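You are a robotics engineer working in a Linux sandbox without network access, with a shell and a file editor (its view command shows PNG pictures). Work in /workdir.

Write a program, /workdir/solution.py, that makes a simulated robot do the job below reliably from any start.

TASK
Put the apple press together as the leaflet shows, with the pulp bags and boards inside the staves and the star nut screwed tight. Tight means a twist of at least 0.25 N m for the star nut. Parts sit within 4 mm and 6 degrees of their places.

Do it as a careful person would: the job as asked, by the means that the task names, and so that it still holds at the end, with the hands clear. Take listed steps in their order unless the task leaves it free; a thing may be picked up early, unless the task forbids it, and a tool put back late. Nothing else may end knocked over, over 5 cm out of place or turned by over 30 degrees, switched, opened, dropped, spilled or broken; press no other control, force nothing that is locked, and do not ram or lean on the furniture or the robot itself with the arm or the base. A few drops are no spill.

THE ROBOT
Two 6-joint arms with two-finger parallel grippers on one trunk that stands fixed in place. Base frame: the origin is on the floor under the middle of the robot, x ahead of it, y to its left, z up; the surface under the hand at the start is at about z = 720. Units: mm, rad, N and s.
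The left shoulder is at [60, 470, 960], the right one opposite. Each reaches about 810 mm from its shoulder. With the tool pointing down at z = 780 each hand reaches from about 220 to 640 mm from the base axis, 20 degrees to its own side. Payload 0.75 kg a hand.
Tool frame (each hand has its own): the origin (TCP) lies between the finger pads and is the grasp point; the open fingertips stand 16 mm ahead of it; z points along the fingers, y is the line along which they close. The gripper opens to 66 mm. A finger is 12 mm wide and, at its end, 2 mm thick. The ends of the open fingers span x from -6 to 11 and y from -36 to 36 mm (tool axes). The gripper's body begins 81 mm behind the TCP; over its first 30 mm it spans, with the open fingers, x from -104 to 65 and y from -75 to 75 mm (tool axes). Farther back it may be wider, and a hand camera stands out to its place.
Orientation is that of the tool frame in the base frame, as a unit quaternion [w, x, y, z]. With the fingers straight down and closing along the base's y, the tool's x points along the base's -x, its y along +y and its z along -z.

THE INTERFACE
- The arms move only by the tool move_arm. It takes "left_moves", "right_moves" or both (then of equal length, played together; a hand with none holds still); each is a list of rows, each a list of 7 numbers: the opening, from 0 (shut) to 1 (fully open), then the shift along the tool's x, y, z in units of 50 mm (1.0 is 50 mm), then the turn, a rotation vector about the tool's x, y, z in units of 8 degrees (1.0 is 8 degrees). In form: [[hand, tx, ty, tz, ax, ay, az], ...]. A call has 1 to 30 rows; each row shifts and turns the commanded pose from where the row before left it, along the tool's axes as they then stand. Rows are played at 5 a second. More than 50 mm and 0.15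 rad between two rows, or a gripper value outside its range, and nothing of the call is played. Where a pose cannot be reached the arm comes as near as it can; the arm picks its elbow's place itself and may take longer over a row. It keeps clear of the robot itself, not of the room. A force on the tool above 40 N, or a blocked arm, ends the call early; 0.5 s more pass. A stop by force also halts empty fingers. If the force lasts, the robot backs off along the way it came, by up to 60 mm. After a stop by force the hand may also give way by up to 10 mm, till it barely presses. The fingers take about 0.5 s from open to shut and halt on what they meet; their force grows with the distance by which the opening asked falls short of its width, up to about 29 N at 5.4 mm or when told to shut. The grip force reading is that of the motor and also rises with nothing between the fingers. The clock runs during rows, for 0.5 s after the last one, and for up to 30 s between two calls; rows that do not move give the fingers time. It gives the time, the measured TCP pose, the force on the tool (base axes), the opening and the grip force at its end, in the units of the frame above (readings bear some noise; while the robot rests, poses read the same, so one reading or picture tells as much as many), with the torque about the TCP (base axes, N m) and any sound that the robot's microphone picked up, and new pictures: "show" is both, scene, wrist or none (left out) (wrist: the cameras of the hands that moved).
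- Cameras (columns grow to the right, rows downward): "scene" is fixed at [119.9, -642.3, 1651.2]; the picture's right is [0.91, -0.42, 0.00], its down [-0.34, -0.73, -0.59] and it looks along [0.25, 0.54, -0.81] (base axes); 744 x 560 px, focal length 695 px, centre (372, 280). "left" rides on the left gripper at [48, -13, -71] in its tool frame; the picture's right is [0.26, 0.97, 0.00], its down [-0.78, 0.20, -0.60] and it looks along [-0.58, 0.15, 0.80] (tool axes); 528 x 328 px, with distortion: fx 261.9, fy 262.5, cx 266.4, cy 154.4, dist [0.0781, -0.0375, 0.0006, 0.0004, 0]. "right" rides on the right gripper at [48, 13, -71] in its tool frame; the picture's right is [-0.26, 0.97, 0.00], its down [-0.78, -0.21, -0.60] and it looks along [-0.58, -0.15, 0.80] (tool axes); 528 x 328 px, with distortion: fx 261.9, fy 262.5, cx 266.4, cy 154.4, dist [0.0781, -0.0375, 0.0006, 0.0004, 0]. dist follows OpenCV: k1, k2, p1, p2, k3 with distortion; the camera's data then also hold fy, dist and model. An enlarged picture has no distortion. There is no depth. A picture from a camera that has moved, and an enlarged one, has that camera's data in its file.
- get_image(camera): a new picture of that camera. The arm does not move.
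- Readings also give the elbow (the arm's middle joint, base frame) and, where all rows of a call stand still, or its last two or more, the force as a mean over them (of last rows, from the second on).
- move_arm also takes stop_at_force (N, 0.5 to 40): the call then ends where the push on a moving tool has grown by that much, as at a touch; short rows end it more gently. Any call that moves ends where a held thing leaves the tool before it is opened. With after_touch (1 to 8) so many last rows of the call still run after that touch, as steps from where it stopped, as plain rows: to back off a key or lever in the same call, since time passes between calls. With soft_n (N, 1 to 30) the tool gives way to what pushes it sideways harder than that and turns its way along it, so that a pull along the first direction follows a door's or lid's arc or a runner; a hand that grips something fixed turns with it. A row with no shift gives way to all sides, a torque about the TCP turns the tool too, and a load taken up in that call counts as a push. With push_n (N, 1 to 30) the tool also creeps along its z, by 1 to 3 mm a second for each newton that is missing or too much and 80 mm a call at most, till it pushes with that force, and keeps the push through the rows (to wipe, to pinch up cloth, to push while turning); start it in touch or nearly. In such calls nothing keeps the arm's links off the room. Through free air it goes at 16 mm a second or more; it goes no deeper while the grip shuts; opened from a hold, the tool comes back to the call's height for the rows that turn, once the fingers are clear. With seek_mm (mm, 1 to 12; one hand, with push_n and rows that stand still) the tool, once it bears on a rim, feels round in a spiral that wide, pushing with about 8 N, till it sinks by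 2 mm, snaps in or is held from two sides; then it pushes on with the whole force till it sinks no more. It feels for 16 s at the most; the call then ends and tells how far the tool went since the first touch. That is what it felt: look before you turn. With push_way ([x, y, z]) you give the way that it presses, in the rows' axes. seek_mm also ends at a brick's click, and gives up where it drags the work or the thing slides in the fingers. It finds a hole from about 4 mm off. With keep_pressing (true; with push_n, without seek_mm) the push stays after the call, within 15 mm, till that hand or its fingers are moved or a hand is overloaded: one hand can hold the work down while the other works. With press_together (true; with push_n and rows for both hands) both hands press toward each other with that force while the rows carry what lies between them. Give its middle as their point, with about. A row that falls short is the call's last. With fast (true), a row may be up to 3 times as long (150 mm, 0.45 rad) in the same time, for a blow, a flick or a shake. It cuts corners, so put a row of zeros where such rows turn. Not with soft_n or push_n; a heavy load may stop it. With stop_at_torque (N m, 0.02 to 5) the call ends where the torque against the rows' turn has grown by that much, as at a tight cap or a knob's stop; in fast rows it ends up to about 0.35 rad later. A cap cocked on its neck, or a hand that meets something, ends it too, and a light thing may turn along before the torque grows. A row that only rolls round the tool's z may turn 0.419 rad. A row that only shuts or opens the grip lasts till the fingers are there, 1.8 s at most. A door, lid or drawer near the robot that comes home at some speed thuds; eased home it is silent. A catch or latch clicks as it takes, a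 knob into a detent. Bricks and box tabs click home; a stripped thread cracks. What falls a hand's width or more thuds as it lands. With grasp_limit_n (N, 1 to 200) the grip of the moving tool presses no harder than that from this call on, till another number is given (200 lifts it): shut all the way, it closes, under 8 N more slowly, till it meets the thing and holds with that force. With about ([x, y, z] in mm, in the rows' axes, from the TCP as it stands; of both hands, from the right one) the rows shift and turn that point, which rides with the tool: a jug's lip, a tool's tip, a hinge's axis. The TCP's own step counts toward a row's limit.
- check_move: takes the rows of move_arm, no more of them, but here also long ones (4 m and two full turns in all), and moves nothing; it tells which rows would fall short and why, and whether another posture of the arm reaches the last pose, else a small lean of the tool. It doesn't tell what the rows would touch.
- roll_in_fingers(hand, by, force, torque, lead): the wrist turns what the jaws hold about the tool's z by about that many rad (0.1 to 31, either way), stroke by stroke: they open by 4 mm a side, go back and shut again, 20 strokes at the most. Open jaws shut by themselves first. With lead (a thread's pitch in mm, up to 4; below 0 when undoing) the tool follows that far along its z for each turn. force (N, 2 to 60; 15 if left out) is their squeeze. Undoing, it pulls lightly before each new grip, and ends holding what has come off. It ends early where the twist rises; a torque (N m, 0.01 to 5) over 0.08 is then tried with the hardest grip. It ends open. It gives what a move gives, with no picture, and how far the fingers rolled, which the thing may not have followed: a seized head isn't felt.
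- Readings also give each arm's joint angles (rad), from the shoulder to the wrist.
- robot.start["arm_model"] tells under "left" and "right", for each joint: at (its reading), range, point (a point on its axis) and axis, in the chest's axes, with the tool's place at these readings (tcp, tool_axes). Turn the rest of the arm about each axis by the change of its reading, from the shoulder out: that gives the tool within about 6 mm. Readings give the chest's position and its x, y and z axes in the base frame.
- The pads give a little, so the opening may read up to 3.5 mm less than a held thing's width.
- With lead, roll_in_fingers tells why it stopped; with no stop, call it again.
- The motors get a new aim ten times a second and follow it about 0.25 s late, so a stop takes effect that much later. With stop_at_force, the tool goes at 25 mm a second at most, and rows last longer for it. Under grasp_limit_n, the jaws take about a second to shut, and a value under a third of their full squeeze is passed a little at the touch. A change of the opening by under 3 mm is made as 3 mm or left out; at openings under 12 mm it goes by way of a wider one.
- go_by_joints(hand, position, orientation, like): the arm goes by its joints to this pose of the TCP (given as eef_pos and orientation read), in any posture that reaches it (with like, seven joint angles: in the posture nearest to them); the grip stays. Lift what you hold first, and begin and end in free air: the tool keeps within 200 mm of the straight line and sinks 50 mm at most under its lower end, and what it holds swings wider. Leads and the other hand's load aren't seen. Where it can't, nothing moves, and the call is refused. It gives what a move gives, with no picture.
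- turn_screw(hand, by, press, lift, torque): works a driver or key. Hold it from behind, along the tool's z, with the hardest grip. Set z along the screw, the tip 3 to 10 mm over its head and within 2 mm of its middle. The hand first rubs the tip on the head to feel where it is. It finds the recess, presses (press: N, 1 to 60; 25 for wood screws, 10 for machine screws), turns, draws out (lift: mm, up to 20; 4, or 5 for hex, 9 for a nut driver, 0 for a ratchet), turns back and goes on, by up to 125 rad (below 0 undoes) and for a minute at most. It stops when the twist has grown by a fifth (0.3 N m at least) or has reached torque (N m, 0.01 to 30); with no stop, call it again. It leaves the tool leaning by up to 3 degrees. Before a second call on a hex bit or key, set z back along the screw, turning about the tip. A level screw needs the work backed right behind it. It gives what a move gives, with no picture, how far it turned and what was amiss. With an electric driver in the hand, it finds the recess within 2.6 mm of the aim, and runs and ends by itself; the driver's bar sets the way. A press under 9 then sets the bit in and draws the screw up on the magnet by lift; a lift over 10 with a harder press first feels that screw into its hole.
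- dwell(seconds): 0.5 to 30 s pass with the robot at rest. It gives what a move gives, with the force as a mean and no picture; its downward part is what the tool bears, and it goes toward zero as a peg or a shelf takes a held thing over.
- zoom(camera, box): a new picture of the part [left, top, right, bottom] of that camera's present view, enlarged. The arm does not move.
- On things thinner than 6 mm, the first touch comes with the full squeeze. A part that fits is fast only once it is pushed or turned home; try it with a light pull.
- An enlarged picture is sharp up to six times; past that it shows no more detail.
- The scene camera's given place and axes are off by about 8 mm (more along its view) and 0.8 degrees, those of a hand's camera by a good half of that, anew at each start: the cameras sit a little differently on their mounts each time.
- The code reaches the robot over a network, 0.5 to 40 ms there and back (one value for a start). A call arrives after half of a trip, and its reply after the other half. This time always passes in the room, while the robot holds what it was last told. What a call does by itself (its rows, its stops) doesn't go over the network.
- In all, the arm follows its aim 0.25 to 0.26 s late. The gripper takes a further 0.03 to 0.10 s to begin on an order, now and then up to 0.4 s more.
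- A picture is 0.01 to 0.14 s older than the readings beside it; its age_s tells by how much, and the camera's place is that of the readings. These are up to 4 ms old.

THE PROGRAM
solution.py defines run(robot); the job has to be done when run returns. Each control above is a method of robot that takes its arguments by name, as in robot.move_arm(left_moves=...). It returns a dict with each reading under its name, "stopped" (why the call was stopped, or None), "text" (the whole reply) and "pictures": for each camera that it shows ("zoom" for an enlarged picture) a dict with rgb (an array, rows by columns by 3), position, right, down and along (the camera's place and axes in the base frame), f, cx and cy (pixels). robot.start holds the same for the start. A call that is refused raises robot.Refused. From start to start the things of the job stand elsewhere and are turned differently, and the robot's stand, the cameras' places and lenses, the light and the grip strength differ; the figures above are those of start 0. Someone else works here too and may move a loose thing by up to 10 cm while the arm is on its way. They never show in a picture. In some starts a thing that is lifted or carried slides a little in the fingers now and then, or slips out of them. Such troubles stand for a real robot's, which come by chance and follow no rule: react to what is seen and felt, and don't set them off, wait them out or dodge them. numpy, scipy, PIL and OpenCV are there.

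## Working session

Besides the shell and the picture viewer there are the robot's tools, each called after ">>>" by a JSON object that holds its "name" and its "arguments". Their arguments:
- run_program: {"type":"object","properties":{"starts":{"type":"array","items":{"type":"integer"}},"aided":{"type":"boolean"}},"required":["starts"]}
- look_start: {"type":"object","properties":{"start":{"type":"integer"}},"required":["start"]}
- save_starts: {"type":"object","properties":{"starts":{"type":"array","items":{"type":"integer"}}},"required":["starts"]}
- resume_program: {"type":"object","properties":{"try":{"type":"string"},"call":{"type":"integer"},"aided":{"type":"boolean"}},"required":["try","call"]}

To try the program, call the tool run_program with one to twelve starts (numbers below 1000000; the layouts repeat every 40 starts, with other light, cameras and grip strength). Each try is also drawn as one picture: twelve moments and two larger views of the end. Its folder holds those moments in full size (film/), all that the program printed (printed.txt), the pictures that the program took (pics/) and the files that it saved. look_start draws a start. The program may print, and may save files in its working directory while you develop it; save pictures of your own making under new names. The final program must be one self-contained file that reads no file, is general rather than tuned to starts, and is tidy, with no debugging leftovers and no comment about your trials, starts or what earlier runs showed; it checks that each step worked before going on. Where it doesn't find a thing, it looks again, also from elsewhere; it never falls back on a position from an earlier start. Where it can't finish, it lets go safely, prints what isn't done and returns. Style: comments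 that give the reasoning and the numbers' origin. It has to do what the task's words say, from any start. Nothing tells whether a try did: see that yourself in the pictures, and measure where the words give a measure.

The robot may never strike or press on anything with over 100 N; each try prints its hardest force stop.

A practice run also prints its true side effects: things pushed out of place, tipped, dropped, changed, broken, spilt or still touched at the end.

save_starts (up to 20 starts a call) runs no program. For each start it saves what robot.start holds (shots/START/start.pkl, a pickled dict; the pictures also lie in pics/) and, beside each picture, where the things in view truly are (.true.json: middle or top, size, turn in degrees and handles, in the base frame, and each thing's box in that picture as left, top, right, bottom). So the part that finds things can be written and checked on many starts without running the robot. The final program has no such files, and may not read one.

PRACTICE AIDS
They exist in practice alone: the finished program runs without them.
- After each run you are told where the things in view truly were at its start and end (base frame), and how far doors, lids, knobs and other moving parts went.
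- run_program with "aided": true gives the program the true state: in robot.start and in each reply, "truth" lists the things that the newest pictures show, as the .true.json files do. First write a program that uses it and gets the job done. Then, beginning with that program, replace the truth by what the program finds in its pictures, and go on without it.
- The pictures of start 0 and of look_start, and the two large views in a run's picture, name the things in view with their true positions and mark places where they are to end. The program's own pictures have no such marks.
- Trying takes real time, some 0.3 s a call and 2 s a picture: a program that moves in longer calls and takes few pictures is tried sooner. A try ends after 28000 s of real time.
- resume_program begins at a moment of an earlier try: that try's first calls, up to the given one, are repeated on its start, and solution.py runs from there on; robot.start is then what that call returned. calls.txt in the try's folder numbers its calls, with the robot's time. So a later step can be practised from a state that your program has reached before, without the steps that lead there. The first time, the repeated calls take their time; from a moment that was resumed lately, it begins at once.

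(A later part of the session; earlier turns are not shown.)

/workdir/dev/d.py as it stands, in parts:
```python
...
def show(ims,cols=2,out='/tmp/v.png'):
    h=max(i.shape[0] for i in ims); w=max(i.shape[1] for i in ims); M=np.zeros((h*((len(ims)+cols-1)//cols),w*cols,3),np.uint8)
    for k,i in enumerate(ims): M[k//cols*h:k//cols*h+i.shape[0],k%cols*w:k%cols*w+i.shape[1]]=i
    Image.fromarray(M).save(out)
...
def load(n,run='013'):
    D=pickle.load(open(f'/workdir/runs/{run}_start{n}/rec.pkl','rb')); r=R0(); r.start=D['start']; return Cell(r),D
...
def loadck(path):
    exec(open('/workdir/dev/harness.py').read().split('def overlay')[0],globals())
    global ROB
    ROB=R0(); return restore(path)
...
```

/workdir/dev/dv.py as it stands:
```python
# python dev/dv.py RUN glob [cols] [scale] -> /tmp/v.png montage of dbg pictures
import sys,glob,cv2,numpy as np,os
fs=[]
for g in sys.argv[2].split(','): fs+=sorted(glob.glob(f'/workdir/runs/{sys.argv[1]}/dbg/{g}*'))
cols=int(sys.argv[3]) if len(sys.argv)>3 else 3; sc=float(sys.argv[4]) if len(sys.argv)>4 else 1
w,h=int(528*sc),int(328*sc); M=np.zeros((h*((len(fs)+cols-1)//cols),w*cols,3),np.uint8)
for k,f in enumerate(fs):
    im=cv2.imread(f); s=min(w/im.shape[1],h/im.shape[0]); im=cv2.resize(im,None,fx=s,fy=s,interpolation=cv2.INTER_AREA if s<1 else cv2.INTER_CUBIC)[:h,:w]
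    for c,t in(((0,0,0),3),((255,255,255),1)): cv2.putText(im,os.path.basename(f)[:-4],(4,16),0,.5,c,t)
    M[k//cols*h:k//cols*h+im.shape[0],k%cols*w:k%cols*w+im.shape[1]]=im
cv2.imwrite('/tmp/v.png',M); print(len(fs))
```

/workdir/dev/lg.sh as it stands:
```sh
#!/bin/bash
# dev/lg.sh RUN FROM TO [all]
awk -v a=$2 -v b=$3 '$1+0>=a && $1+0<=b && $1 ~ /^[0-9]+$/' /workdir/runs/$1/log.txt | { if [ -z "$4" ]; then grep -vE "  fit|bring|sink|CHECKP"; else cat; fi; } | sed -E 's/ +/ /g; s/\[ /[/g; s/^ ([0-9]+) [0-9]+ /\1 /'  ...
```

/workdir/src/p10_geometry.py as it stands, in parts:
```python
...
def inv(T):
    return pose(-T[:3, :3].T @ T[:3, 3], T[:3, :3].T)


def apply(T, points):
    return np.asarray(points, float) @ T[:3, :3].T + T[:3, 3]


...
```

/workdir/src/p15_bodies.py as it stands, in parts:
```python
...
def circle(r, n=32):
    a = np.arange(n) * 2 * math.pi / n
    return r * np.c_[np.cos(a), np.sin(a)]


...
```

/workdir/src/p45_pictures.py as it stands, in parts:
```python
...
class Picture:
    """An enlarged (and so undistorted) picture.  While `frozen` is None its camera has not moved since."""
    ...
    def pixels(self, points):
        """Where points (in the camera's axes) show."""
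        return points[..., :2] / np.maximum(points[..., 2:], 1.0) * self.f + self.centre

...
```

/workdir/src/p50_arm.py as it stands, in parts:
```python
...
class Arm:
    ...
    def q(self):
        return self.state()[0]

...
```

```bash
cd /workdir; dev/lg.sh 043_start3 690 790 | cut -c1-170; echo; dev/lg.sh 043_start5 0 160 | cut -c1-200; echo; dev/lg.sh 043_start14 420 490 | cut -c1-170; grep -A22 Traceback runs/043_start14/log.txt | grep "File\|Stuck" | cut -c1-120
```

```text
694 cover 16
694 candidates stave 0.34 (238,576) l90 | 0.34 (242,408) l89 | 0.34 (238,486) l90 | 0.31 (234,84) l94 | 0.29 (242,498) l90
698 confirm ['stave'] false: ['stave']
704 confirm ['stave'] false: []
704 FOUND stave [242.06 419.19 731.01] lean 90.08
704 plan stave6 left [392.05 351.62 789.88] -> stave6 [482.56 85.98 750.56] cost 6.05 tilt 8 w 10.00 way [1.57 21.87 55.03]
713 take True width 9.00 of 10.00
730 arrive True off [1.06 0.12 23.08] [-0.06 0.17 0.22] grasp off 1.4 mm 1.2 deg
731 enter True off [0.86 -0.96 7.16] [-0.08 0.08 0.51] F [0.6 -1.2 2.9]
737 deliver True off [0.87 -0.15 0.66] [0.19 0.12 0.71]
742 FILLED stave6 misfit 0.4 mm 0.9 deg truth-belief (array([0.12, 0.39, 0.59]), 90.0, 0)
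742 plan stave7 left [389.47 395.54 789.88] -> stave7 [451.37 80.06 750.61] cost 6.00 tilt 0 w 10.00 way [-9.6 19.69 55.04]
753 take True width 9.00 of 10.00
768 arrive True off [0.65 0.46 22.75] [0.32 -0.14 -0.02] grasp off 1.0 mm 0.9 deg
769 enter True off [1.51 0.22 9.88] [0.26 -0.26 -0.01] F [2. -1.2 2.7]
775 deliver True off [-0.45 0.44 0.52] [0.25 0.57 -0.12]
780 FILLED stave7 misfit 0.5 mm 0.2 deg truth-belief (array([0.43, 0.45, 0.64]), -60.0, 0)
780 Traceback (most recent call last):

38 candidates leaflet 0.61 (647,-153) l0 | 0.20 (684,-243) l0 | 0.15 (664,51) l0 | 0.09 (800,134) l0
66 cover 14
66 candidates rack 0.55 (254,173) l0 | 0.42 (249,85) l0 | 0.38 (258,260) l0 | 0.12 (213,228) l0
66 candidates work board 0.62 (322,-363) l0 | 0.41 (502,-363) l0 | 0.09 (271,-224) l0 | 0.06 (264,-311) l0 | 0.03 (265,-485) l0
66 candidates hoop 0.75 (454,232) l1 | 0.18 (528,-619) l4 | 0.15 (524,-590) l3
66 candidates bag 0.59 (226,-242) l2 | 0.58 (260,-497) l1 | 0.17 (247,-229) l4 | 0.15 (274,-474) l3 | 0.15 (221,-264) l92
66 candidates block 0.60 (341,-325) l0 | 0.24 (266,291) l92 | 0.11 (212,-377) l91 | 0.10 (258,155) l90 | 0.10 (212,-373) l93
66 candidates nut 0.58 (330,-471) l1 | 0.40 (331,-472) l175 | 0.36 (336,-474) l49 | 0.21 (326,-471) l44 | 0.07 (307,-212) l87
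66 candidates washer 
66 candidates board 0.48 (418,-297) l3 | 0.39 (418,-431) l1 | 0.26 (502,247) l1 | 0.23 (224,-368) l3 | 0.22 (228,-307) l3
89 confirm ['hoop', 'bag', 'bag', 'block', 'nut', 'board', 'board'] false: []
121 cover 16
121 candidates washer 
155 cover 17
155 candidates washer 0.01 (592,40) l2
155 Traceback (most recent call last):

422 take True width 8.80 of 10.00
437 arrive True off [0.77 -0.47 22.32] [-0.14 0.02 -0.05] grasp off 2.0 mm 0.8 deg
438 enter True off [1.2 -0.23 7.96] [0.03 -0.15 0.12] F [0.5 -0.9 1.5]
443 deliver True off [0.47 -0.59 -0.36] [0.1 -0.06 0.37]
448 FILLED stave0 misfit 0.7 mm 0.8 deg truth-belief (array([-0.2 , 0.38, 0.15]), 90.0, 0)
448 plan stave9 left [327.59 268.27 789.23] -> stave9 [516.04 -3.78 750.12] cost 1.24 tilt 48 w 10.00 way [12.27 20.33 55.01]
458 take True width 8.80 of 10.00
461 Traceback (most recent call last):
473 arrive True off [-0.78 8.03 -0.33] [0.39 -0.33 0.08] grasp off 1.7 mm 1.7 deg
478 deliver True off [-0.68 -2.45 0.1 ] [0.67 -0.38 0.5 ]
  File "solution.py", line 2700, in finish
  File "solution.py", line 2520, in work
  File "solution.py", line 2513, in put_in
  File "solution.py", line 2651, in _logfill
  File "solution.py", line 2432, in fill
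  File "solution.py", line 2390, in attempt
  File "solution.py", line 2412, in move_once
  File "solution.py", line 2614, in g
  File "solution.py", line 2323, in deliver
```

```bash
cd /workdir; dev/lg.sh 043_start0 228 250 all | cut -c1-170; python dev/dv.py 043_start0 '023[6-9],024' 3 1; grep -n "board" runs/043_start0/printed.txt | head
```

```text
229 fit 109 board lr like 0.64 score 0.82 col 0.96 n 180 surp 1.5 moved [0.32 0.43 -1. ] [-0.47 0.44 -1.03]
232 fit 110 pan r like 0.55 score 0.79 col 0.76 n 211 surp 2.2 moved [0.03 -0.02 -0.01] [0. 0. 0.01]
233 fit 111 board lr like 0.65 score 0.81 col 0.96 n 180 surp 2.1 moved [0.07 0.17 0.24] [0.04 -0.1 -0.01]
233 bring (tool axes) [-0.64 -0.7 -0.25] -> [-0.64 -0.7 -0.25] 0
233 arrive True off [0.5 -0.68 6.5 ] [-0.41 -0.14 -0.28] grasp off 1.5 mm 1.6 deg
234 sink -1.00 off [1.09 -1.22 0.09] [-0.49 -0.28 -0.28] F [0.5 0. 4.8]
236 fit 112 board lr like 0.62 score 0.81 col 0.93 n 162 surp 1.2 moved [-0.01 -0.15 -0.2 ] [-0. 0.12 -0.02]
238 deliver True off [1.01 -1.39 0.21] [-0.39 -0.31 -0.32]
240 fit 113 pan r like 0.61 score 0.78 col 0.66 n 245 surp 0.8 moved [0. -0. -0.] [0. 0. 0.01]
241 fit 114 board lr like 0.71 score 0.82 col 0.93 n 167 surp 1.6 moved [0.14 0.95 -0.9 ] [-0.2 0.91 0.39]
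241 Traceback (most recent call last):
5
1:FAILED <run_path>.Stuck: no way was found to move a board
2:calls 243 real 534 cpu 63 undone: put in 1 x board, put in 12 x stave, put in 1 x hoop, put in 1 x block, put in 1 x washer, put in 1 x nut, screw the nut tight
```

View /tmp/v.png

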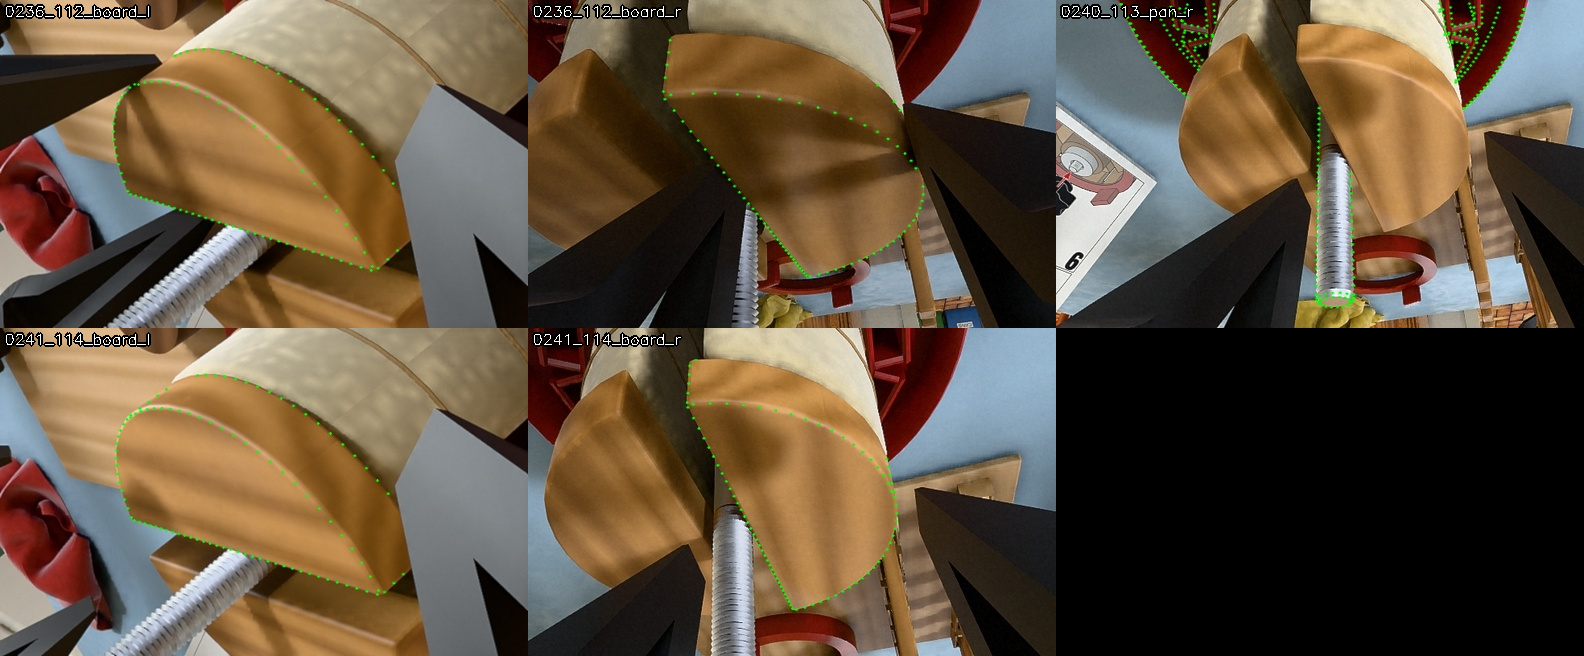

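```bash
cd /workdir; grep -n "LOST\|STOP\|SOUND" runs/043_start*/log.txt | sed -E 's/ +/ /g; s/runs.043_//; s/.log.txt:[0-9]+://' | cut -c1-150; dev/lg.sh 043_start3 620 670 all | cut -c1-150 | head -40
```

```text
start121094 1372 STOP move_arm stopped in row 8 (left hand): the held thing left the tool; the commanded pose is now the measured one
start121095 1373 LOST hoop [455.75 318.08 837.37] held
start17 859 967 STOP move_arm stopped in row 3 (left hand): the torque grew by the amount asked; the commanded pose is now the measured one
start3 639 802 STOP move_arm stopped in row 6 (left hand): the held thing left the tool; the commanded pose is now the measured one
start3 640 802 LOST stave [395.22 307.23 815.69] held
start9 234 337 STOP move_arm stopped in row 6 (right hand): the held thing left the tool; the commanded pose is now the measured one
start9 235 338 LOST board [ 631.41 -248.36 766.23] held
620 sink -1.00 off [0.8 0.03 -0.03] [-0.19 0.17 0.29] F [0.7 0. 5.4]
623 fit 231 stave slr like 0.75 score 0.81 col 0.91 n 323 surp 1.6 moved [-0.34 0.39 -0.07] [0.1 0.15 -0.22]
625 deliver True off [0.35 0.19 -0.17] [-0.12 0.34 0.08]
628 fit 232 stave slr like 0.72 score 0.82 col 0.83 n 367 surp 1.6 moved [0.02 0.17 -0.51] [0.31 -0.34 -0.04]
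629 FILLED stave9 misfit 0.3 mm 0.1 deg truth-belief (array([0.52, 0.59, 0.49]), 0.0, 0)
629 CHECKPOINT stave9
629 plan stave6 left [394.62 307.7 789.87] -> stave6 [482.51 85.89 750.52] cost 0.07 tilt 8 w 10.00 way [1.58 21.87 55.03]
634 fit 233 stave sl like 0.67 score 0.80 col 0.98 n 232 surp 1.6 moved [-0.39 -0.51 -0.68] [-0.12 -0.12 -0.39]
636 bring (tool axes) [-1.48 -0.62 0.59] -> [1.11 0.13 0.98] 1
637 bring (tool axes) [0.38 0.9 -1.21] -> [0.38 0.9 -1.21] 0
639 STOP move_arm stopped in row 6 (left hand): the held thing left the tool; the commanded pose is now the measured one
640 LOST stave [395.22 307.23 815.69] held
640 let go of nothing, width 0.00
644 fit 234 pan l like 0.46 score 0.82 col 0.84 n 76 surp 0.3 moved [-0. 0.01 -0. ] [-0. 0. -0.]
646 fit 235 pan l like 0.45 score 0.81 col 0.82 n 132 surp 2.1 moved [0.01 0.02 0. ] [0. 0. -0.]
648 fit 236 pan l like 0.44 score 0.79 col 0.82 n 126 surp 2.5 moved [0.02 0.05 0. ] [0. -0. 0.]
650 fit 237 pan l like 0.42 score 0.82 col 0.68 n 241 surp 1.1 moved [-0. -0. 0.] [0. 0. 0.]
652 fit 238 pan l like 0.00 score 0.00 col 0.00 n 0 surp 0.0 moved [0. 0. 0.] [0. 0. 0.]
652 cover 5
652 candidates stave 0.40 (409,217) l92 | 0.25 (343,246) l89 | 0.15 (339,263) l90 | 0.13 (451,367) l90
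654 fit 239 stave l like 0.06 score 0.59 col 0.74 n 102 surp 1.8 moved [-1.35 -4.72 0.22] [0.25 4.75 -0.29]
656 fit 240 stave l like 0.34 score 0.73 col 0.19 n 111 surp 3.1 moved [-7.87 3.61 -4.08] [1.4 4.24 -0.75]
658 fit 241 stave l like 0.31 score 0.71 col 0.82 n 114 surp 4.7 moved [-9.21 -1.12 -8.24] [-1.8 12.97 -0.89]
658 confirm ['stave'] false: ['stave']
660 fit 242 stave l like 0.29 score 0.49 col 0.66 n 98 surp 3.2 moved [-4.73 6.79 -3.01] [2.33 -0.39 -3.14]
662 fit 243 stave l like 0.24 score 0.56 col 0.81 n 93 surp 2.5 moved [-3.8 -6.3 -7.67] [-3.81 -0.22 -1.47]
662 confirm ['stave'] false: ['stave']
664 fit 244 pan r like 0.00 score 0.00 col 0.00 n 0 surp 0.0 moved [0. 0. 0.] [0. 0. 0.]
666 fit 245 pan r like 0.00 score 0.00 col 0.00 n 0 surp 0.0 moved [0. 0. 0.] [0. 0. 0.]
668 fit 246 pan r like 0.53 score 0.83 col 0.83 n 277 surp 0.8 moved [0. 0.03 -0. ] [0. 0. 0.01]
670 fit 247 pan r like 0.00 score 0.00 col 0.00 n 0 surp 0.0 moved [0. 0. 0.] [0. 0. 0.]
```

```bash
cd /workdir; dev/lg.sh 043_start3 694 704 all | cut -c1-150; python dev/dv.py 043_start3 '069[5-9]_2,070[0-4]_2' 3 0.8
```

```text
694 fit 259 pan l like 0.43 score 0.78 col 0.55 n 173 surp 0.7 moved [0. -0. -0.] [0. 0. 0.]
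694 cover 16
694 candidates stave 0.34 (238,576) l90 | 0.34 (242,408) l89 | 0.34 (238,486) l90 | 0.31 (234,84) l94 | 0.29 (242,498) l90
696 fit 260 stave l like 0.23 score 0.70 col 0.83 n 114 surp 2.2 moved [-2.2 -7.43 3.43] [0.07 -0.74 -0.35]
698 fit 261 stave l like 0.24 score 0.51 col 0.64 n 124 surp 1.1 moved [-2.11 0.88 -5.19] [-2.48 -0.28 0.21]
698 confirm ['stave'] false: ['stave']
700 fit 262 stave l like 0.00 score 0.68 col 0.07 n 159 surp 4.3 moved [5.49 2.6 11.56] [0.73 12.13 -0.3 ]
702 fit 263 stave l like 0.46 score 0.59 col 0.86 n 104 surp 3.3 moved [0.21 12.92 1.8 ] [-0.21 -0.4 -0.41]
704 fit 264 stave l like 0.36 score 0.52 col 0.82 n 156 surp 2.1 moved [3.55 7.19 3.25] [1.76 2.06 -0.65]
704 fit 265 stave ll like 0.37 score 0.52 col 0.80 n 261 surp 1.9 moved [0.49 5.12 -3.54] [1.19 0.36 -0.43]
704 fit 266 stave ll like 0.37 score 0.53 col 0.86 n 261 surp 2.0 moved [-0.46 6.34 0.09] [0.08 0.02 0.1 ]
704 confirm ['stave'] false: []
704 FOUND stave [242.06 419.19 731.01] lean 90.08
704 plan stave6 left [392.05 351.62 789.88] -> stave6 [482.56 85.98 750.56] cost 6.05 tilt 8 w 10.00 way [1.57 21.87 55.03]
7
```

View /tmp/v.png

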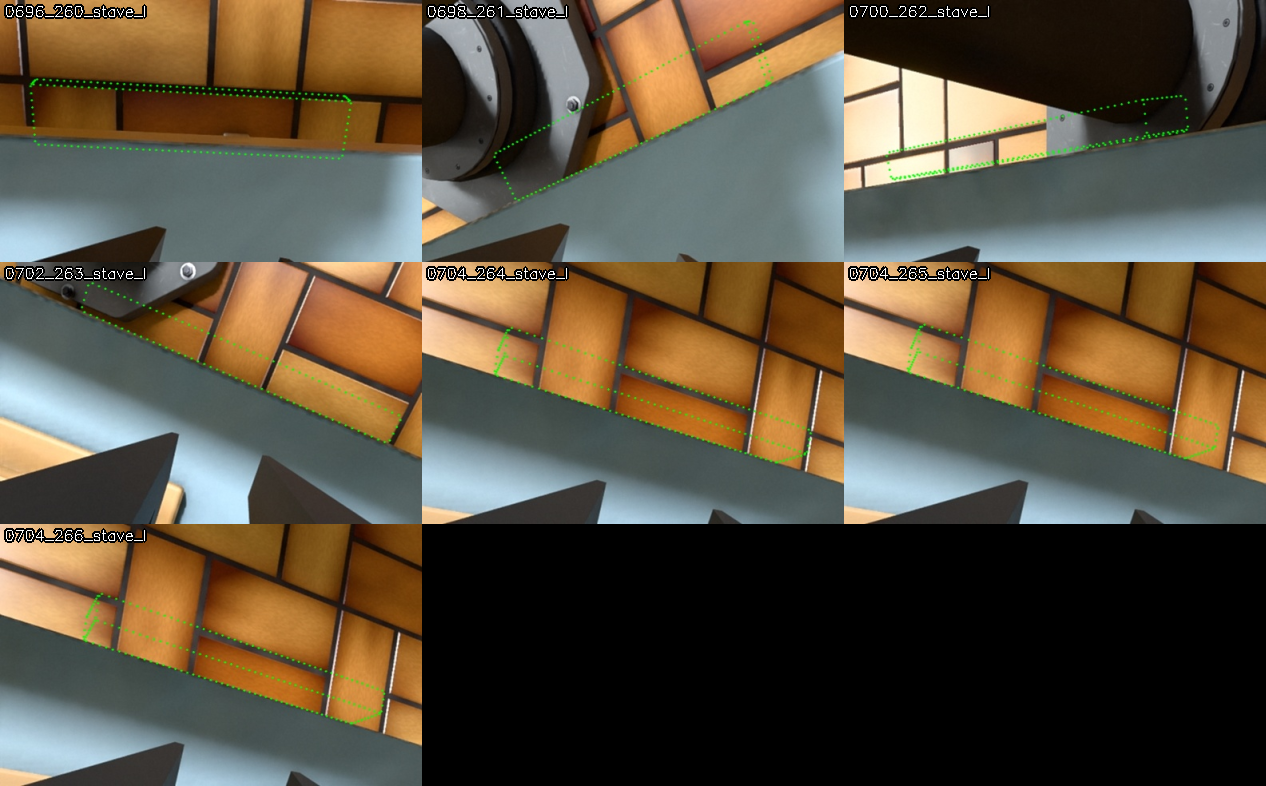

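```bash
cd /workdir; cat src/p65_search.py; python dev/dv.py 043_start5 '0066_cover0[0-8]' 3 1
```

```text
# --------------------------------------------------------------- searching

def unhidden(picture, points, bodies=()):
    """Which points (base axes) a picture shows, not behind the robot or these bodies."""
    view = inv(picture.T)
    seen = apply(view, points)
    shown = picture.shows(seen)
    shown[shown] = ~hidden(seen[shown], [(b, view @ T) for b, T in picture.robot_solids + list(bodies)])
    return shown


def sketch(picture, mesh, T):
    """A few points of a mesh's edges as a picture would show them, relative to the mesh's middle."""
    C = inv(picture.T) @ T
    index, outer = mesh.edges_from(inv(C)[:3, 3])
    points, outward = apply(C, mesh.points[index]), mesh.outward[index] @ C[:3, :3].T
    uv = picture.pixels(points)
    along = picture.pixels(points + 0.1 * mesh.tangents[index] @ C[:3, :3].T) - uv
    weights = np.cumsum(np.linalg.norm(along, axis=1) * mesh.lengths[index] * np.where(outer, 1.0, 0.5))
    count = int(30 + mesh.radius / 2)
    some = np.searchsorted(weights, (np.arange(count) + 0.5) / count * weights[-1])
    middle = picture.pixels(apply(C, mesh.middle))
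    return (uv[some] - middle, direction_bins(along[some, ::-1] * [-1, 1]),
            picture.pixels(points[some] - 3 * outward[some]) - middle,
            picture.pixels((points + 5 * outward)[some[outer[some]]]) - middle)


def search(kind, pictures, region, level, count, rests=None):
    """The likeliest poses of a thing that lies at about this level in (x from, to, y from, to), best first.

    Wherever the pictures show its colour, its edges are laid over them in every way that it can lie.
    """
    mesh, found = kind.mesh, []
    step = max(4.0, mesh.radius / 25)
    grid = np.stack(np.meshgrid(np.arange(*region[:2], step), np.arange(*region[2:], step)), -1).reshape(-1, 2)
    for rest, period in rests or kind.rests:
        places = np.c_[grid, np.full(len(grid), level + apply(rest, mesh.middle)[2])]
        shown = np.array([unhidden(p, places) for p in pictures])
        pixels = np.array([p.pixels(apply(inv(p.T), places)) for p in pictures], np.float32)
        px_per_mm = [p.f / np.linalg.norm(places[s] - p.T[:3, 3], axis=1).mean() if s.any() else 1
                     for p, s in zip(pictures, shown)]
        coloured = np.array([p.colour_at(uv, kind.colour, int(1.6 * mesh.radius * k) + 1)
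                             for p, uv, k in zip(pictures, pixels, px_per_mm)]) > 0.16
        worth = np.flatnonzero((coloured & shown).sum(0) > 0.65 * shown.sum(0))
        turns = math.ceil(period * mesh.radius / (1.9 * step))
        ways = [turn(Z, period * k / turns) @ rest for k in range(turns)]
        # Within a tile the thing looks the same but for a shift.
        tiles = np.unique(grid[worth] // (20 * step), axis=0, return_inverse=True)[1].ravel()
        for tile in np.unique(tiles):
            here = worth[tiles == tile]
            merit, views = np.zeros((turns, len(here))), np.full(len(here), 0.6)
            centre = shift(*grid[here].mean(0), level)
            for v in np.argsort(-shown[:, here].mean(1) * np.minimum(px_per_mm, 1.2))[:5]:
                if shown[v, here].any():
                    p, at, seen = pictures[v], pixels[v, here][:, None], shown[v, here]
                    blur = min((2, 4, 7), key=lambda b: abs(b - 0.75 * step * px_per_mm[v]))
                    views += seen
                    for k, way in enumerate(ways):
                        uv, bins, within, without = sketch(p, mesh, centre @ way)
                        merit[k] += seen * (p.edges_at(at + uv, bins, blur).mean(1)
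                                            + 0.4 * p.colour_at(at + within, kind.colour).mean(1)
                                            - 0.15 * p.colour_at(at + without, kind.colour).mean(1))
            merit /= views
            for i in np.argsort(-merit.max(0))[:6]:
                found.append((merit[:, i].max(), shift(*grid[here[i]], level) @ ways[merit[:, i].argmax()], id(rest)))
    kept = []
    for merit, T, rest in sorted(found, key=lambda f: -f[0]):
        if len(kept) < count and all(r != rest or apart(T @ shift(*mesh.middle), K @ shift(*mesh.middle))[0]
                                     > 0.3 * mesh.radius for K, r in kept):
            kept.append((T, rest))
    return [T for T, _ in kept]
9
```

View /tmp/v.png

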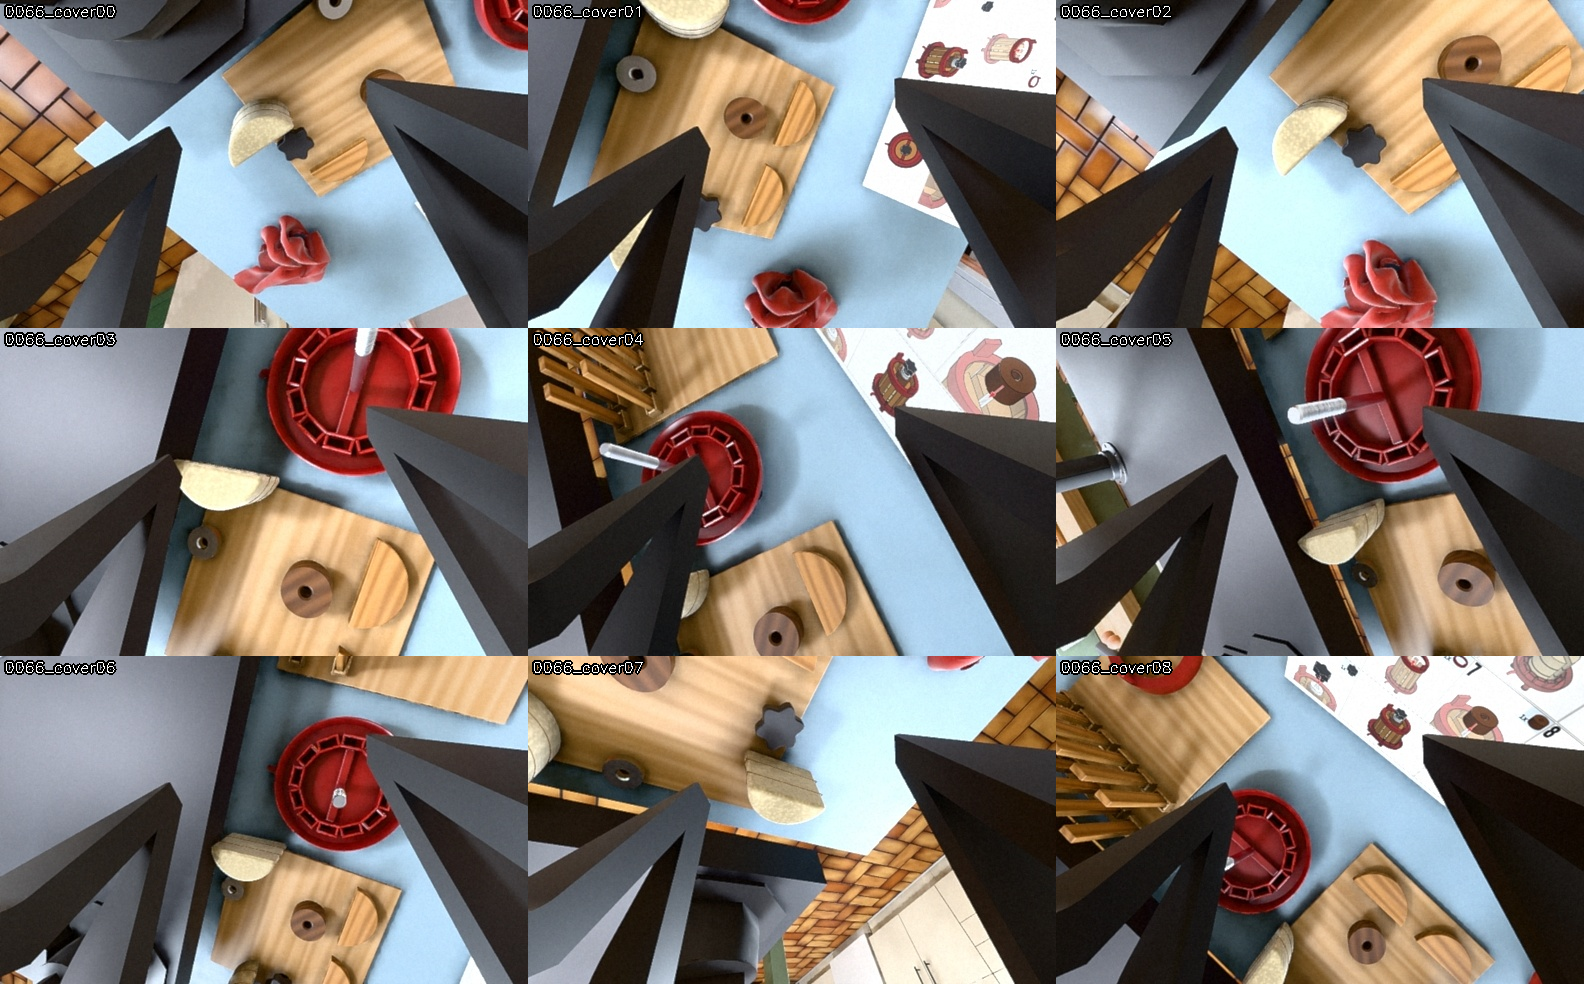

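```bash
cd /workdir; ls runs/043_start2 | head -8; ls runs/043_start2/pics | head -5; ls shots; cat > /tmp/a.py <<'E'
exec(open('/workdir/dev/d.py').read())
ims=[]
for s in (2,17):
    f=sorted(glob.glob(f'/workdir/runs/043_start{s}/ck_*.pkl'),key=lambda f:int(f.split('_')[-1][:-4]))[0]
    c=loadck(f); st=pickle.load(open(f'/workdir/shots/{s}/start.pkl','rb'))
    p=Picture(c.scene,st['pictures']['scene'],[]); im=cv2.resize(p.rgb,None,fx=1.1,fy=1.1)
    def line(a,b,col):
        P=np.linspace(a,b,60); q=apply(inv(p.T),P); uv=(p.pixels(q[q[:,2]>50])+.5)*1.1
        for u in uv: cv2.circle(im,(int(u[0]),int(u[1])),1,col,-1)
    line([170,-620,835],[170,620,835],(0,255,0)); line([170,-620,835],[-200,-620,835],(0,255,0)); line([170,-620,720],[170,620,720],(255,0,255)); line([170,620,835],[-200,620,835],(0,255,0))
    ims.append(im)
show(ims,2)
E
python /tmp/a.py
```

```text
calls.txt
ck_139.pkl
ck_175.pkl
ck_236.pkl
ck_275.pkl
ck_314.pkl
ck_372.pkl
ck_404.pkl
000_left.json
000_left.png
000_right.json
000_right.png
000_scene.json
0
1
10
11
12
13
14
15
16
17
18
19
2
3
4
5
6
7
8
9
```

View /tmp/v.png

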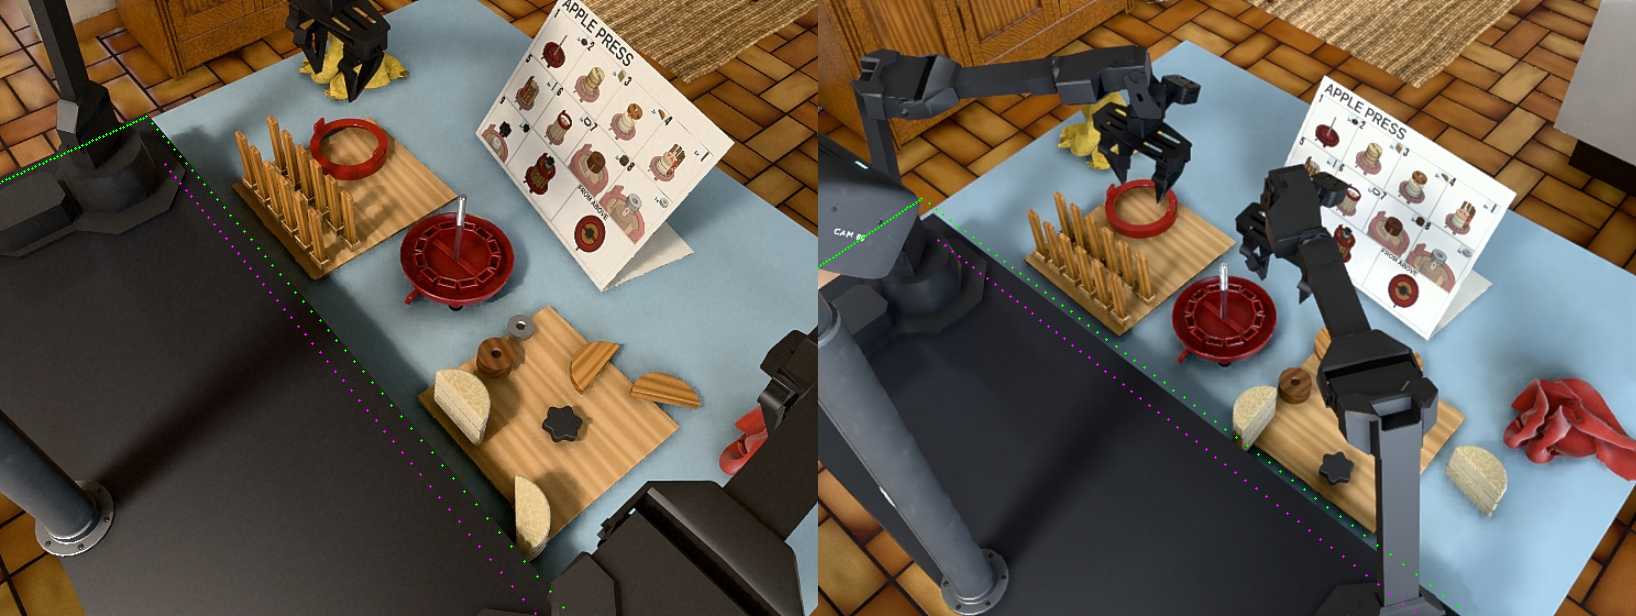

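```bash
cd /workdir; grep -A32 Traceback runs/043_start14/log.txt | grep -v "~~\|\^\^" | tail -14 | cut -c1-140; grep "CLOSE" runs/043_start*/log.txt | cut -c1-100 | head; dev/lg.sh 043_start12 900 1250 | cut -c1-150 | head -70
```

```text
  File "solution.py", line 2390, in attempt
    return step(*arguments)
  File "solution.py", line 2412, in move_once
    if not self.deliver(transfer, leeway if transfer.target.seat else (10, 2.5)):
  File "solution.py", line 2614, in g
    r=f(self,*a,**k); log(name,*fmt(self,r,*a,**k)); return r
  File "solution.py", line 2323, in deliver
    if not self.arrive(transfer):
  File "solution.py", line 2614, in g
    r=f(self,*a,**k); log(name,*fmt(self,r,*a,**k)); return r
  File "solution.py", line 2279, in arrive
    self.approach(arm, tool(high))
  File "solution.py", line 2190, in approach
    self.go(arm, q)
runs/043_start12/log.txt: 230     0 CLOSE to other arm right [23.09 40.  ]
runs/043_start12/log.txt: 230     0 CLOSE to other arm left [23.09 40.  ]
runs/043_start3/log.txt: 436   572 CLOSE to other arm right [23.48 40.  ]
runs/043_start3/log.txt: 436   572 CLOSE to other arm left [23.48 40.  ]
runs/043_start9/log.txt: 144     0 CLOSE to other arm left [24.21 40.  ]
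runs/043_start9/log.txt: 393   520 CLOSE to other arm left [19.32 40.  ]
902 take True width 7.60 of 7.00
909 arrive True off [1.81 0.03 5.74] [-0.35 -0.51 -0.13] grasp off 3.1 mm 1.3 deg
914 deliver True off [1.7 -0.12 -0.12] [-0.4 -0.44 -0.04]
917 plan hoop0 left [507.64 389.92 742.12] -> station [421.68 392.67 720. ] cost 0.00 tilt 0 w 7.00 way [0. 0. 36.]
927 take True width 7.60 of 7.00
935 arrive True off [-0.15 0.65 6.07] [0.01 -0.1 -0.25] grasp off 1.8 mm 1.0 deg
941 deliver True off [-0.19 0.27 -0.29] [0.13 0.07 -0.5 ]
944 plan hoop0 left [421.42 393.09 741.58] -> station [560.78 141.59 729. ] cost 0.00 tilt 0 w 7.00 way [0. 0. 36.]
955 take True width 7.60 of 7.00
964 arrive True off [-0.88 -0.36 5.18] [0.03 -0.08 0.31] grasp off 1.5 mm 1.0 deg
969 deliver True off [-0.66 0.02 -0.39] [0.08 0.07 0.11]
972 plan hoop0 left [561.22 141.31 751.22] -> station [405.02 391.37 720. ] cost 0.00 tilt 0 w 7.00 way [0. 0. 36.]
983 take True width 7.60 of 7.00
993 arrive True off [0.06 -0.11 5.18] [-0.21 0.07 -0.16] grasp off 1.3 mm 0.5 deg
998 deliver True off [0.12 0.41 -0.68] [0.05 -0. 0.32]
1001 0 plan hoop0 left [405.65 391.23 741.74] -> station [560.51 152.96 729. ] cost 0.00 tilt 0 w 7.00 way [0. 0. 36.]
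1011 1287 take True width 7.60 of 7.00
1021 0 arrive True off [1.65 0.14 4.71] [0.05 -0.16 -0.01] grasp off 2.8 mm 1.2 deg
1027 1303 deliver True off [1.35 -0.35 0.53] [-0.14 0.02 0.06]
1030 0 plan hoop0 left [560.47 154.25 751.99] -> station [433.07 407.95 720. ] cost 0.00 tilt 0 w 7.00 way [0. 0. 36.]
1041 1318 take True width 7.60 of 7.00
1050 0 arrive True off [0.56 0. 5.62] [-0.13 -0.1 -0.15] grasp off 1.1 mm 0.5 deg
1055 1332 deliver True off [-0.32 -0.21 -0.58] [-0.04 -0.09 -0.06]
1058 0 plan hoop0 left [432.89 408.25 741.74] -> station [437.15 387.81 720. ] cost 0.00 tilt 0 w 7.00 way [0. 0. 36.]
1068 1345 take True width 7.60 of 7.00
1076 0 arrive True off [-1.19 -1.26 5.73] [-0.68 0.17 -0.6 ] grasp off 1.0 mm 0.2 deg
1080 1354 deliver True off [-1.92 -0.59 0.98] [-0.48 0.17 -0.57]
1082 0 plan hoop0 left [435.56 388.91 741.9 ] -> station [559.34 181.83 729. ] cost 0.00 tilt 0 w 7.00 way [0. 0. 36.]
1091 1367 take True width 7.60 of 7.00
1094 1372 STOP move_arm stopped in row 8 (left hand): the held thing left the tool; the commanded pose is now the measured one
1095 1373 LOST hoop [455.75 318.08 837.37] held
1095 1373 let go of nothing, width 0.00
1111 0 cover 7
1111 0 candidates hoop 0.66 (484,335) l5 | 0.64 (484,334) l5 | 0.01 (569,356) l2 | 0.01 (542,404) l3 | 0.00 (465,400) l2
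1115 0 confirm ['hoop'] false: []
1115 0 FOUND hoop [483.47 334.75 746.42] lean 4.48
1115 0 plan hoop0 left [483.47 334.75 746.42] -> station [456.75 403.72 720. ] cost 0.00 tilt 0 w 7.00 way [0. 0. 36.]
1125 1409 take True width 7.60 of 7.00
1134 0 arrive True off [0.94 1.78 5.43] [0.31 0.17 -0.07] grasp off 1.0 mm 1.0 deg
1139 1427 deliver True off [0.48 1.74 0.38] [0.15 0.19 0.07]
1142 0 plan hoop0 left [456.19 402.17 742.53] -> station [413.73 400.71 720. ] cost 0.00 tilt 0 w 7.00 way [0. 0. 36.]
1152 1440 take True width 7.60 of 7.00
1161 1449 arrive True off [0.77 -1.07 5.95] [-0.27 -0.02 0.11] grasp off 1.5 mm 1.0 deg
1167 1453 deliver True off [0.39 -0.47 -0.14] [-0.18 0.1 0.03]
1170 0 plan hoop0 left [413.99 400.76 741.97] -> station [486.94 400.2 720. ] cost 0.00 tilt 0 w 7.00 way [0. 0. 36.]
1180 1466 take True width 7.60 of 7.00
1189 0 arrive True off [0.11 1.06 4.18] [0.11 0.06 0.03] grasp off 0.5 mm 1.0 deg
1195 1476 deliver True off [0.26 0.78 -0.75] [0.05 0.07 -0.01]
1198 0 plan hoop0 left [486.35 400.32 741.63] -> station [430.18 412.68 720. ] cost 0.00 tilt 0 w 7.00 way [0. 0. 36.]
1208 1489 take True width 7.60 of 7.00
1216 0 arrive True off [0.53 1.14 5.26] [0.02 -0.17 -0.35] grasp off 2.6 mm 0.9 deg
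1221 1499 deliver True off [0.72 1.07 -0.66] [-0.08 -0.15 -0.36]
1224 0 plan hoop0 left [429.06 413.59 741.87] -> station [453.36 399.16 720. ] cost 0.00 tilt 0 w 7.00 way [0. 0. 36.]
1236 1515 take True width 7.60 of 7.00
1243 0 arrive True off [1.85 0.58 5.02] [-0.14 0.11 -0.1 ] grasp off 1.7 mm 0.9 deg
1248 1524 deliver True off [1.78 1.18 -0.01] [-0. 0.02 -0.06]
```

```bash
cd /workdir; dev/lg.sh 043_start18 95 400 | cut -c1-150 | grep -v "take True" | head -50
```

```text
101 confirm ['hoop', 'bag', 'bag', 'block', 'nut', 'washer', 'board', 'board'] false: []
101 pan [546.16 -34.22 822.06] z 720.06 lean 0.03 yaw -85.41
101 leaflet [888.2 -66.32 848.79] z 720.25 lean 0.03 yaw 4.60
101 rack's board [473.39 240.65 732.96] z 727.96 lean 0.13 yaw 3.47
101 work board [527.96 -309.62 724.05] z 719.55 lean 0.04 yaw 2.82
101 hoop [618.55 303.89 751.66] z 729.16 lean 0.11 yaw 114.93
101 bag [390.28 -382.1 772.29] z 726.99 lean 11.35 yaw -37.11
101 bag [425.01 -214.29 771.58] z 729.13 lean 0.13 yaw 50.03
101 block [524.26 -194.94 743.3 ] z 729.05 lean 0.08 yaw -0.21
101 nut [422.31 -517.89 733.83] z 719.83 lean 0.06 yaw 17.72
101 washer [494.31 -316.8 735.03] z 729.03 lean 0.11 yaw 0.26
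101 board [618.95 -237.93 737.19] z 727.30 lean 3.76 yaw -87.24
101 board [628.7 -377.91 736.99] z 729.00 lean 0.01 yaw -55.56
101 left off [-0.2 -0.4 0.04 0.95 -0.56 0.69] base [-0.69 2.2 -3.99] cast [-0.03 0.03]
101 right off [-1.11 -0.41 0.14 3.59 -0.03 -1.91] base [0.86 -1.9 -2.28] cast [0.03 -0.01]
101 order bag0 bag6
101 plan bag0 right [425.01 -214.29 771.58] -> station [554.52 -566.88 720. ] cost 0.00 tilt 0 w 41.00 way [0. 0. 36.]
123 arrive True off [-0.27 1.82 6.09] [0.31 0.17 -0.09] grasp off 1.3 mm 1.2 deg
128 deliver True off [-0.76 1.75 1.1 ] [0.14 0.34 -0.52]
130 plan bag0 right [523.84 -560.31 763.91] -> station [563.4 -479.22 720. ] cost 0.00 tilt 0 w 41.00 way [0. 0. 36.]
149 arrive True off [0.72 0.73 5.59] [0.19 0.27 0.15] grasp off 0.5 mm 1.5 deg
155 deliver True off [0.57 0.9 0.7 ] [0.34 0.56 -0.08]
158 plan bag0 right [551.22 -506.41 763.61] -> station [536.29 -508.68 720. ] cost 0.00 tilt 0 w 41.00 way [0. 0. 36.]
179 arrive True off [0.64 -1.59 5.34] [-0.29 -0.12 -0.14] grasp off 1.2 mm 2.4 deg
185 deliver True off [0.72 -1.23 0.6 ] [-0.15 -0.2 -0.19]
188 plan bag0 right [564.02 -504.83 762.56] -> station [574.37 -530.85 720. ] cost 0.00 tilt 0 w 41.00 way [0. 0. 36.]
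208 arrive True off [-1.32 0.12 5.2 ] [0.05 0.09 -0.32] grasp off 1.3 mm 1.7 deg
214 deliver True off [-1.66 0. 0.71] [0.03 0.27 -0.47]
217 plan bag0 right [547.26 -517.53 763.34] -> station [563.06 -575.04 720. ] cost 0.00 tilt 0 w 41.00 way [0. 0. 36.]
238 arrive True off [1.2 -2.2 4.42] [-0.1 -0.04 0.31] grasp off 0.6 mm 1.2 deg
244 deliver True off [1.47 -2.02 0.94] [0.01 -0.07 0.06]
247 plan bag0 right [587.09 -586.86 762.78] -> station [573.25 -513.71 720. ] cost 0.00 tilt 0 w 41.00 way [0. 0. 36.]
267 arrive True off [-0.54 -0.03 4.87] [-0.2 0.3 -0.07] grasp off 0.8 mm 1.4 deg
273 deliver True off [-0.17 -0.15 1.68] [-0.28 0.06 -0.11]
276 plan bag0 right [567.55 -484.42 763.48] -> station [529.16 -584.73 720. ] cost 0.00 tilt 0 w 41.00 way [0. 0. 36.]
296 arrive True off [-0.52 0.56 3.98] [0.08 -0.05 0.07] grasp off 0.5 mm 0.4 deg
302 deliver True off [0.41 -0.27 0.9 ] [0.2 -0.3 0.03]
305 plan bag0 right [543.69 -558.59 763.28] -> station [557.42 -577.06 720. ] cost 0.00 tilt 0 w 41.00 way [0. 0. 36.]
325 arrive True off [-0.69 -0.38 4.98] [-0.05 0.36 0.06] grasp off 0.5 mm 1.1 deg
331 deliver True off [-0.62 -0.6 1. ] [-0.12 0.04 0.06]
334 plan bag0 right [562.14 -548.1 763.65] -> station [558.03 -576.71 720. ] cost 0.00 tilt 0 w 41.00 way [0. 0. 36.]
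354 arrive True off [1.3 1.78 5.03] [0.04 -0.22 -0.11] grasp off 1.4 mm 0.4 deg
360 deliver True off [0.89 2.1 0.82] [0.13 0. -0.26]
363 plan bag0 right [533.95 -596.94 763.43] -> station [352.7 -107.75 720. ] cost 0.00 tilt 0 w 41.00 way [0. 0. 36.]
385 arrive True off [-0.02 -0.03 5.22] [-0.13 -0.42 -0.1 ] grasp off 0.6 mm 1.5 deg
391 deliver True off [0.12 -1.14 -0.65] [-0.28 -0.31 -0.02]
394 plan bag0 right [380.5 -103.61 761.41] -> station [553.19 -486.82 720. ] cost 0.00 tilt 0 w 41.00 way [0. 0. 36.]
```

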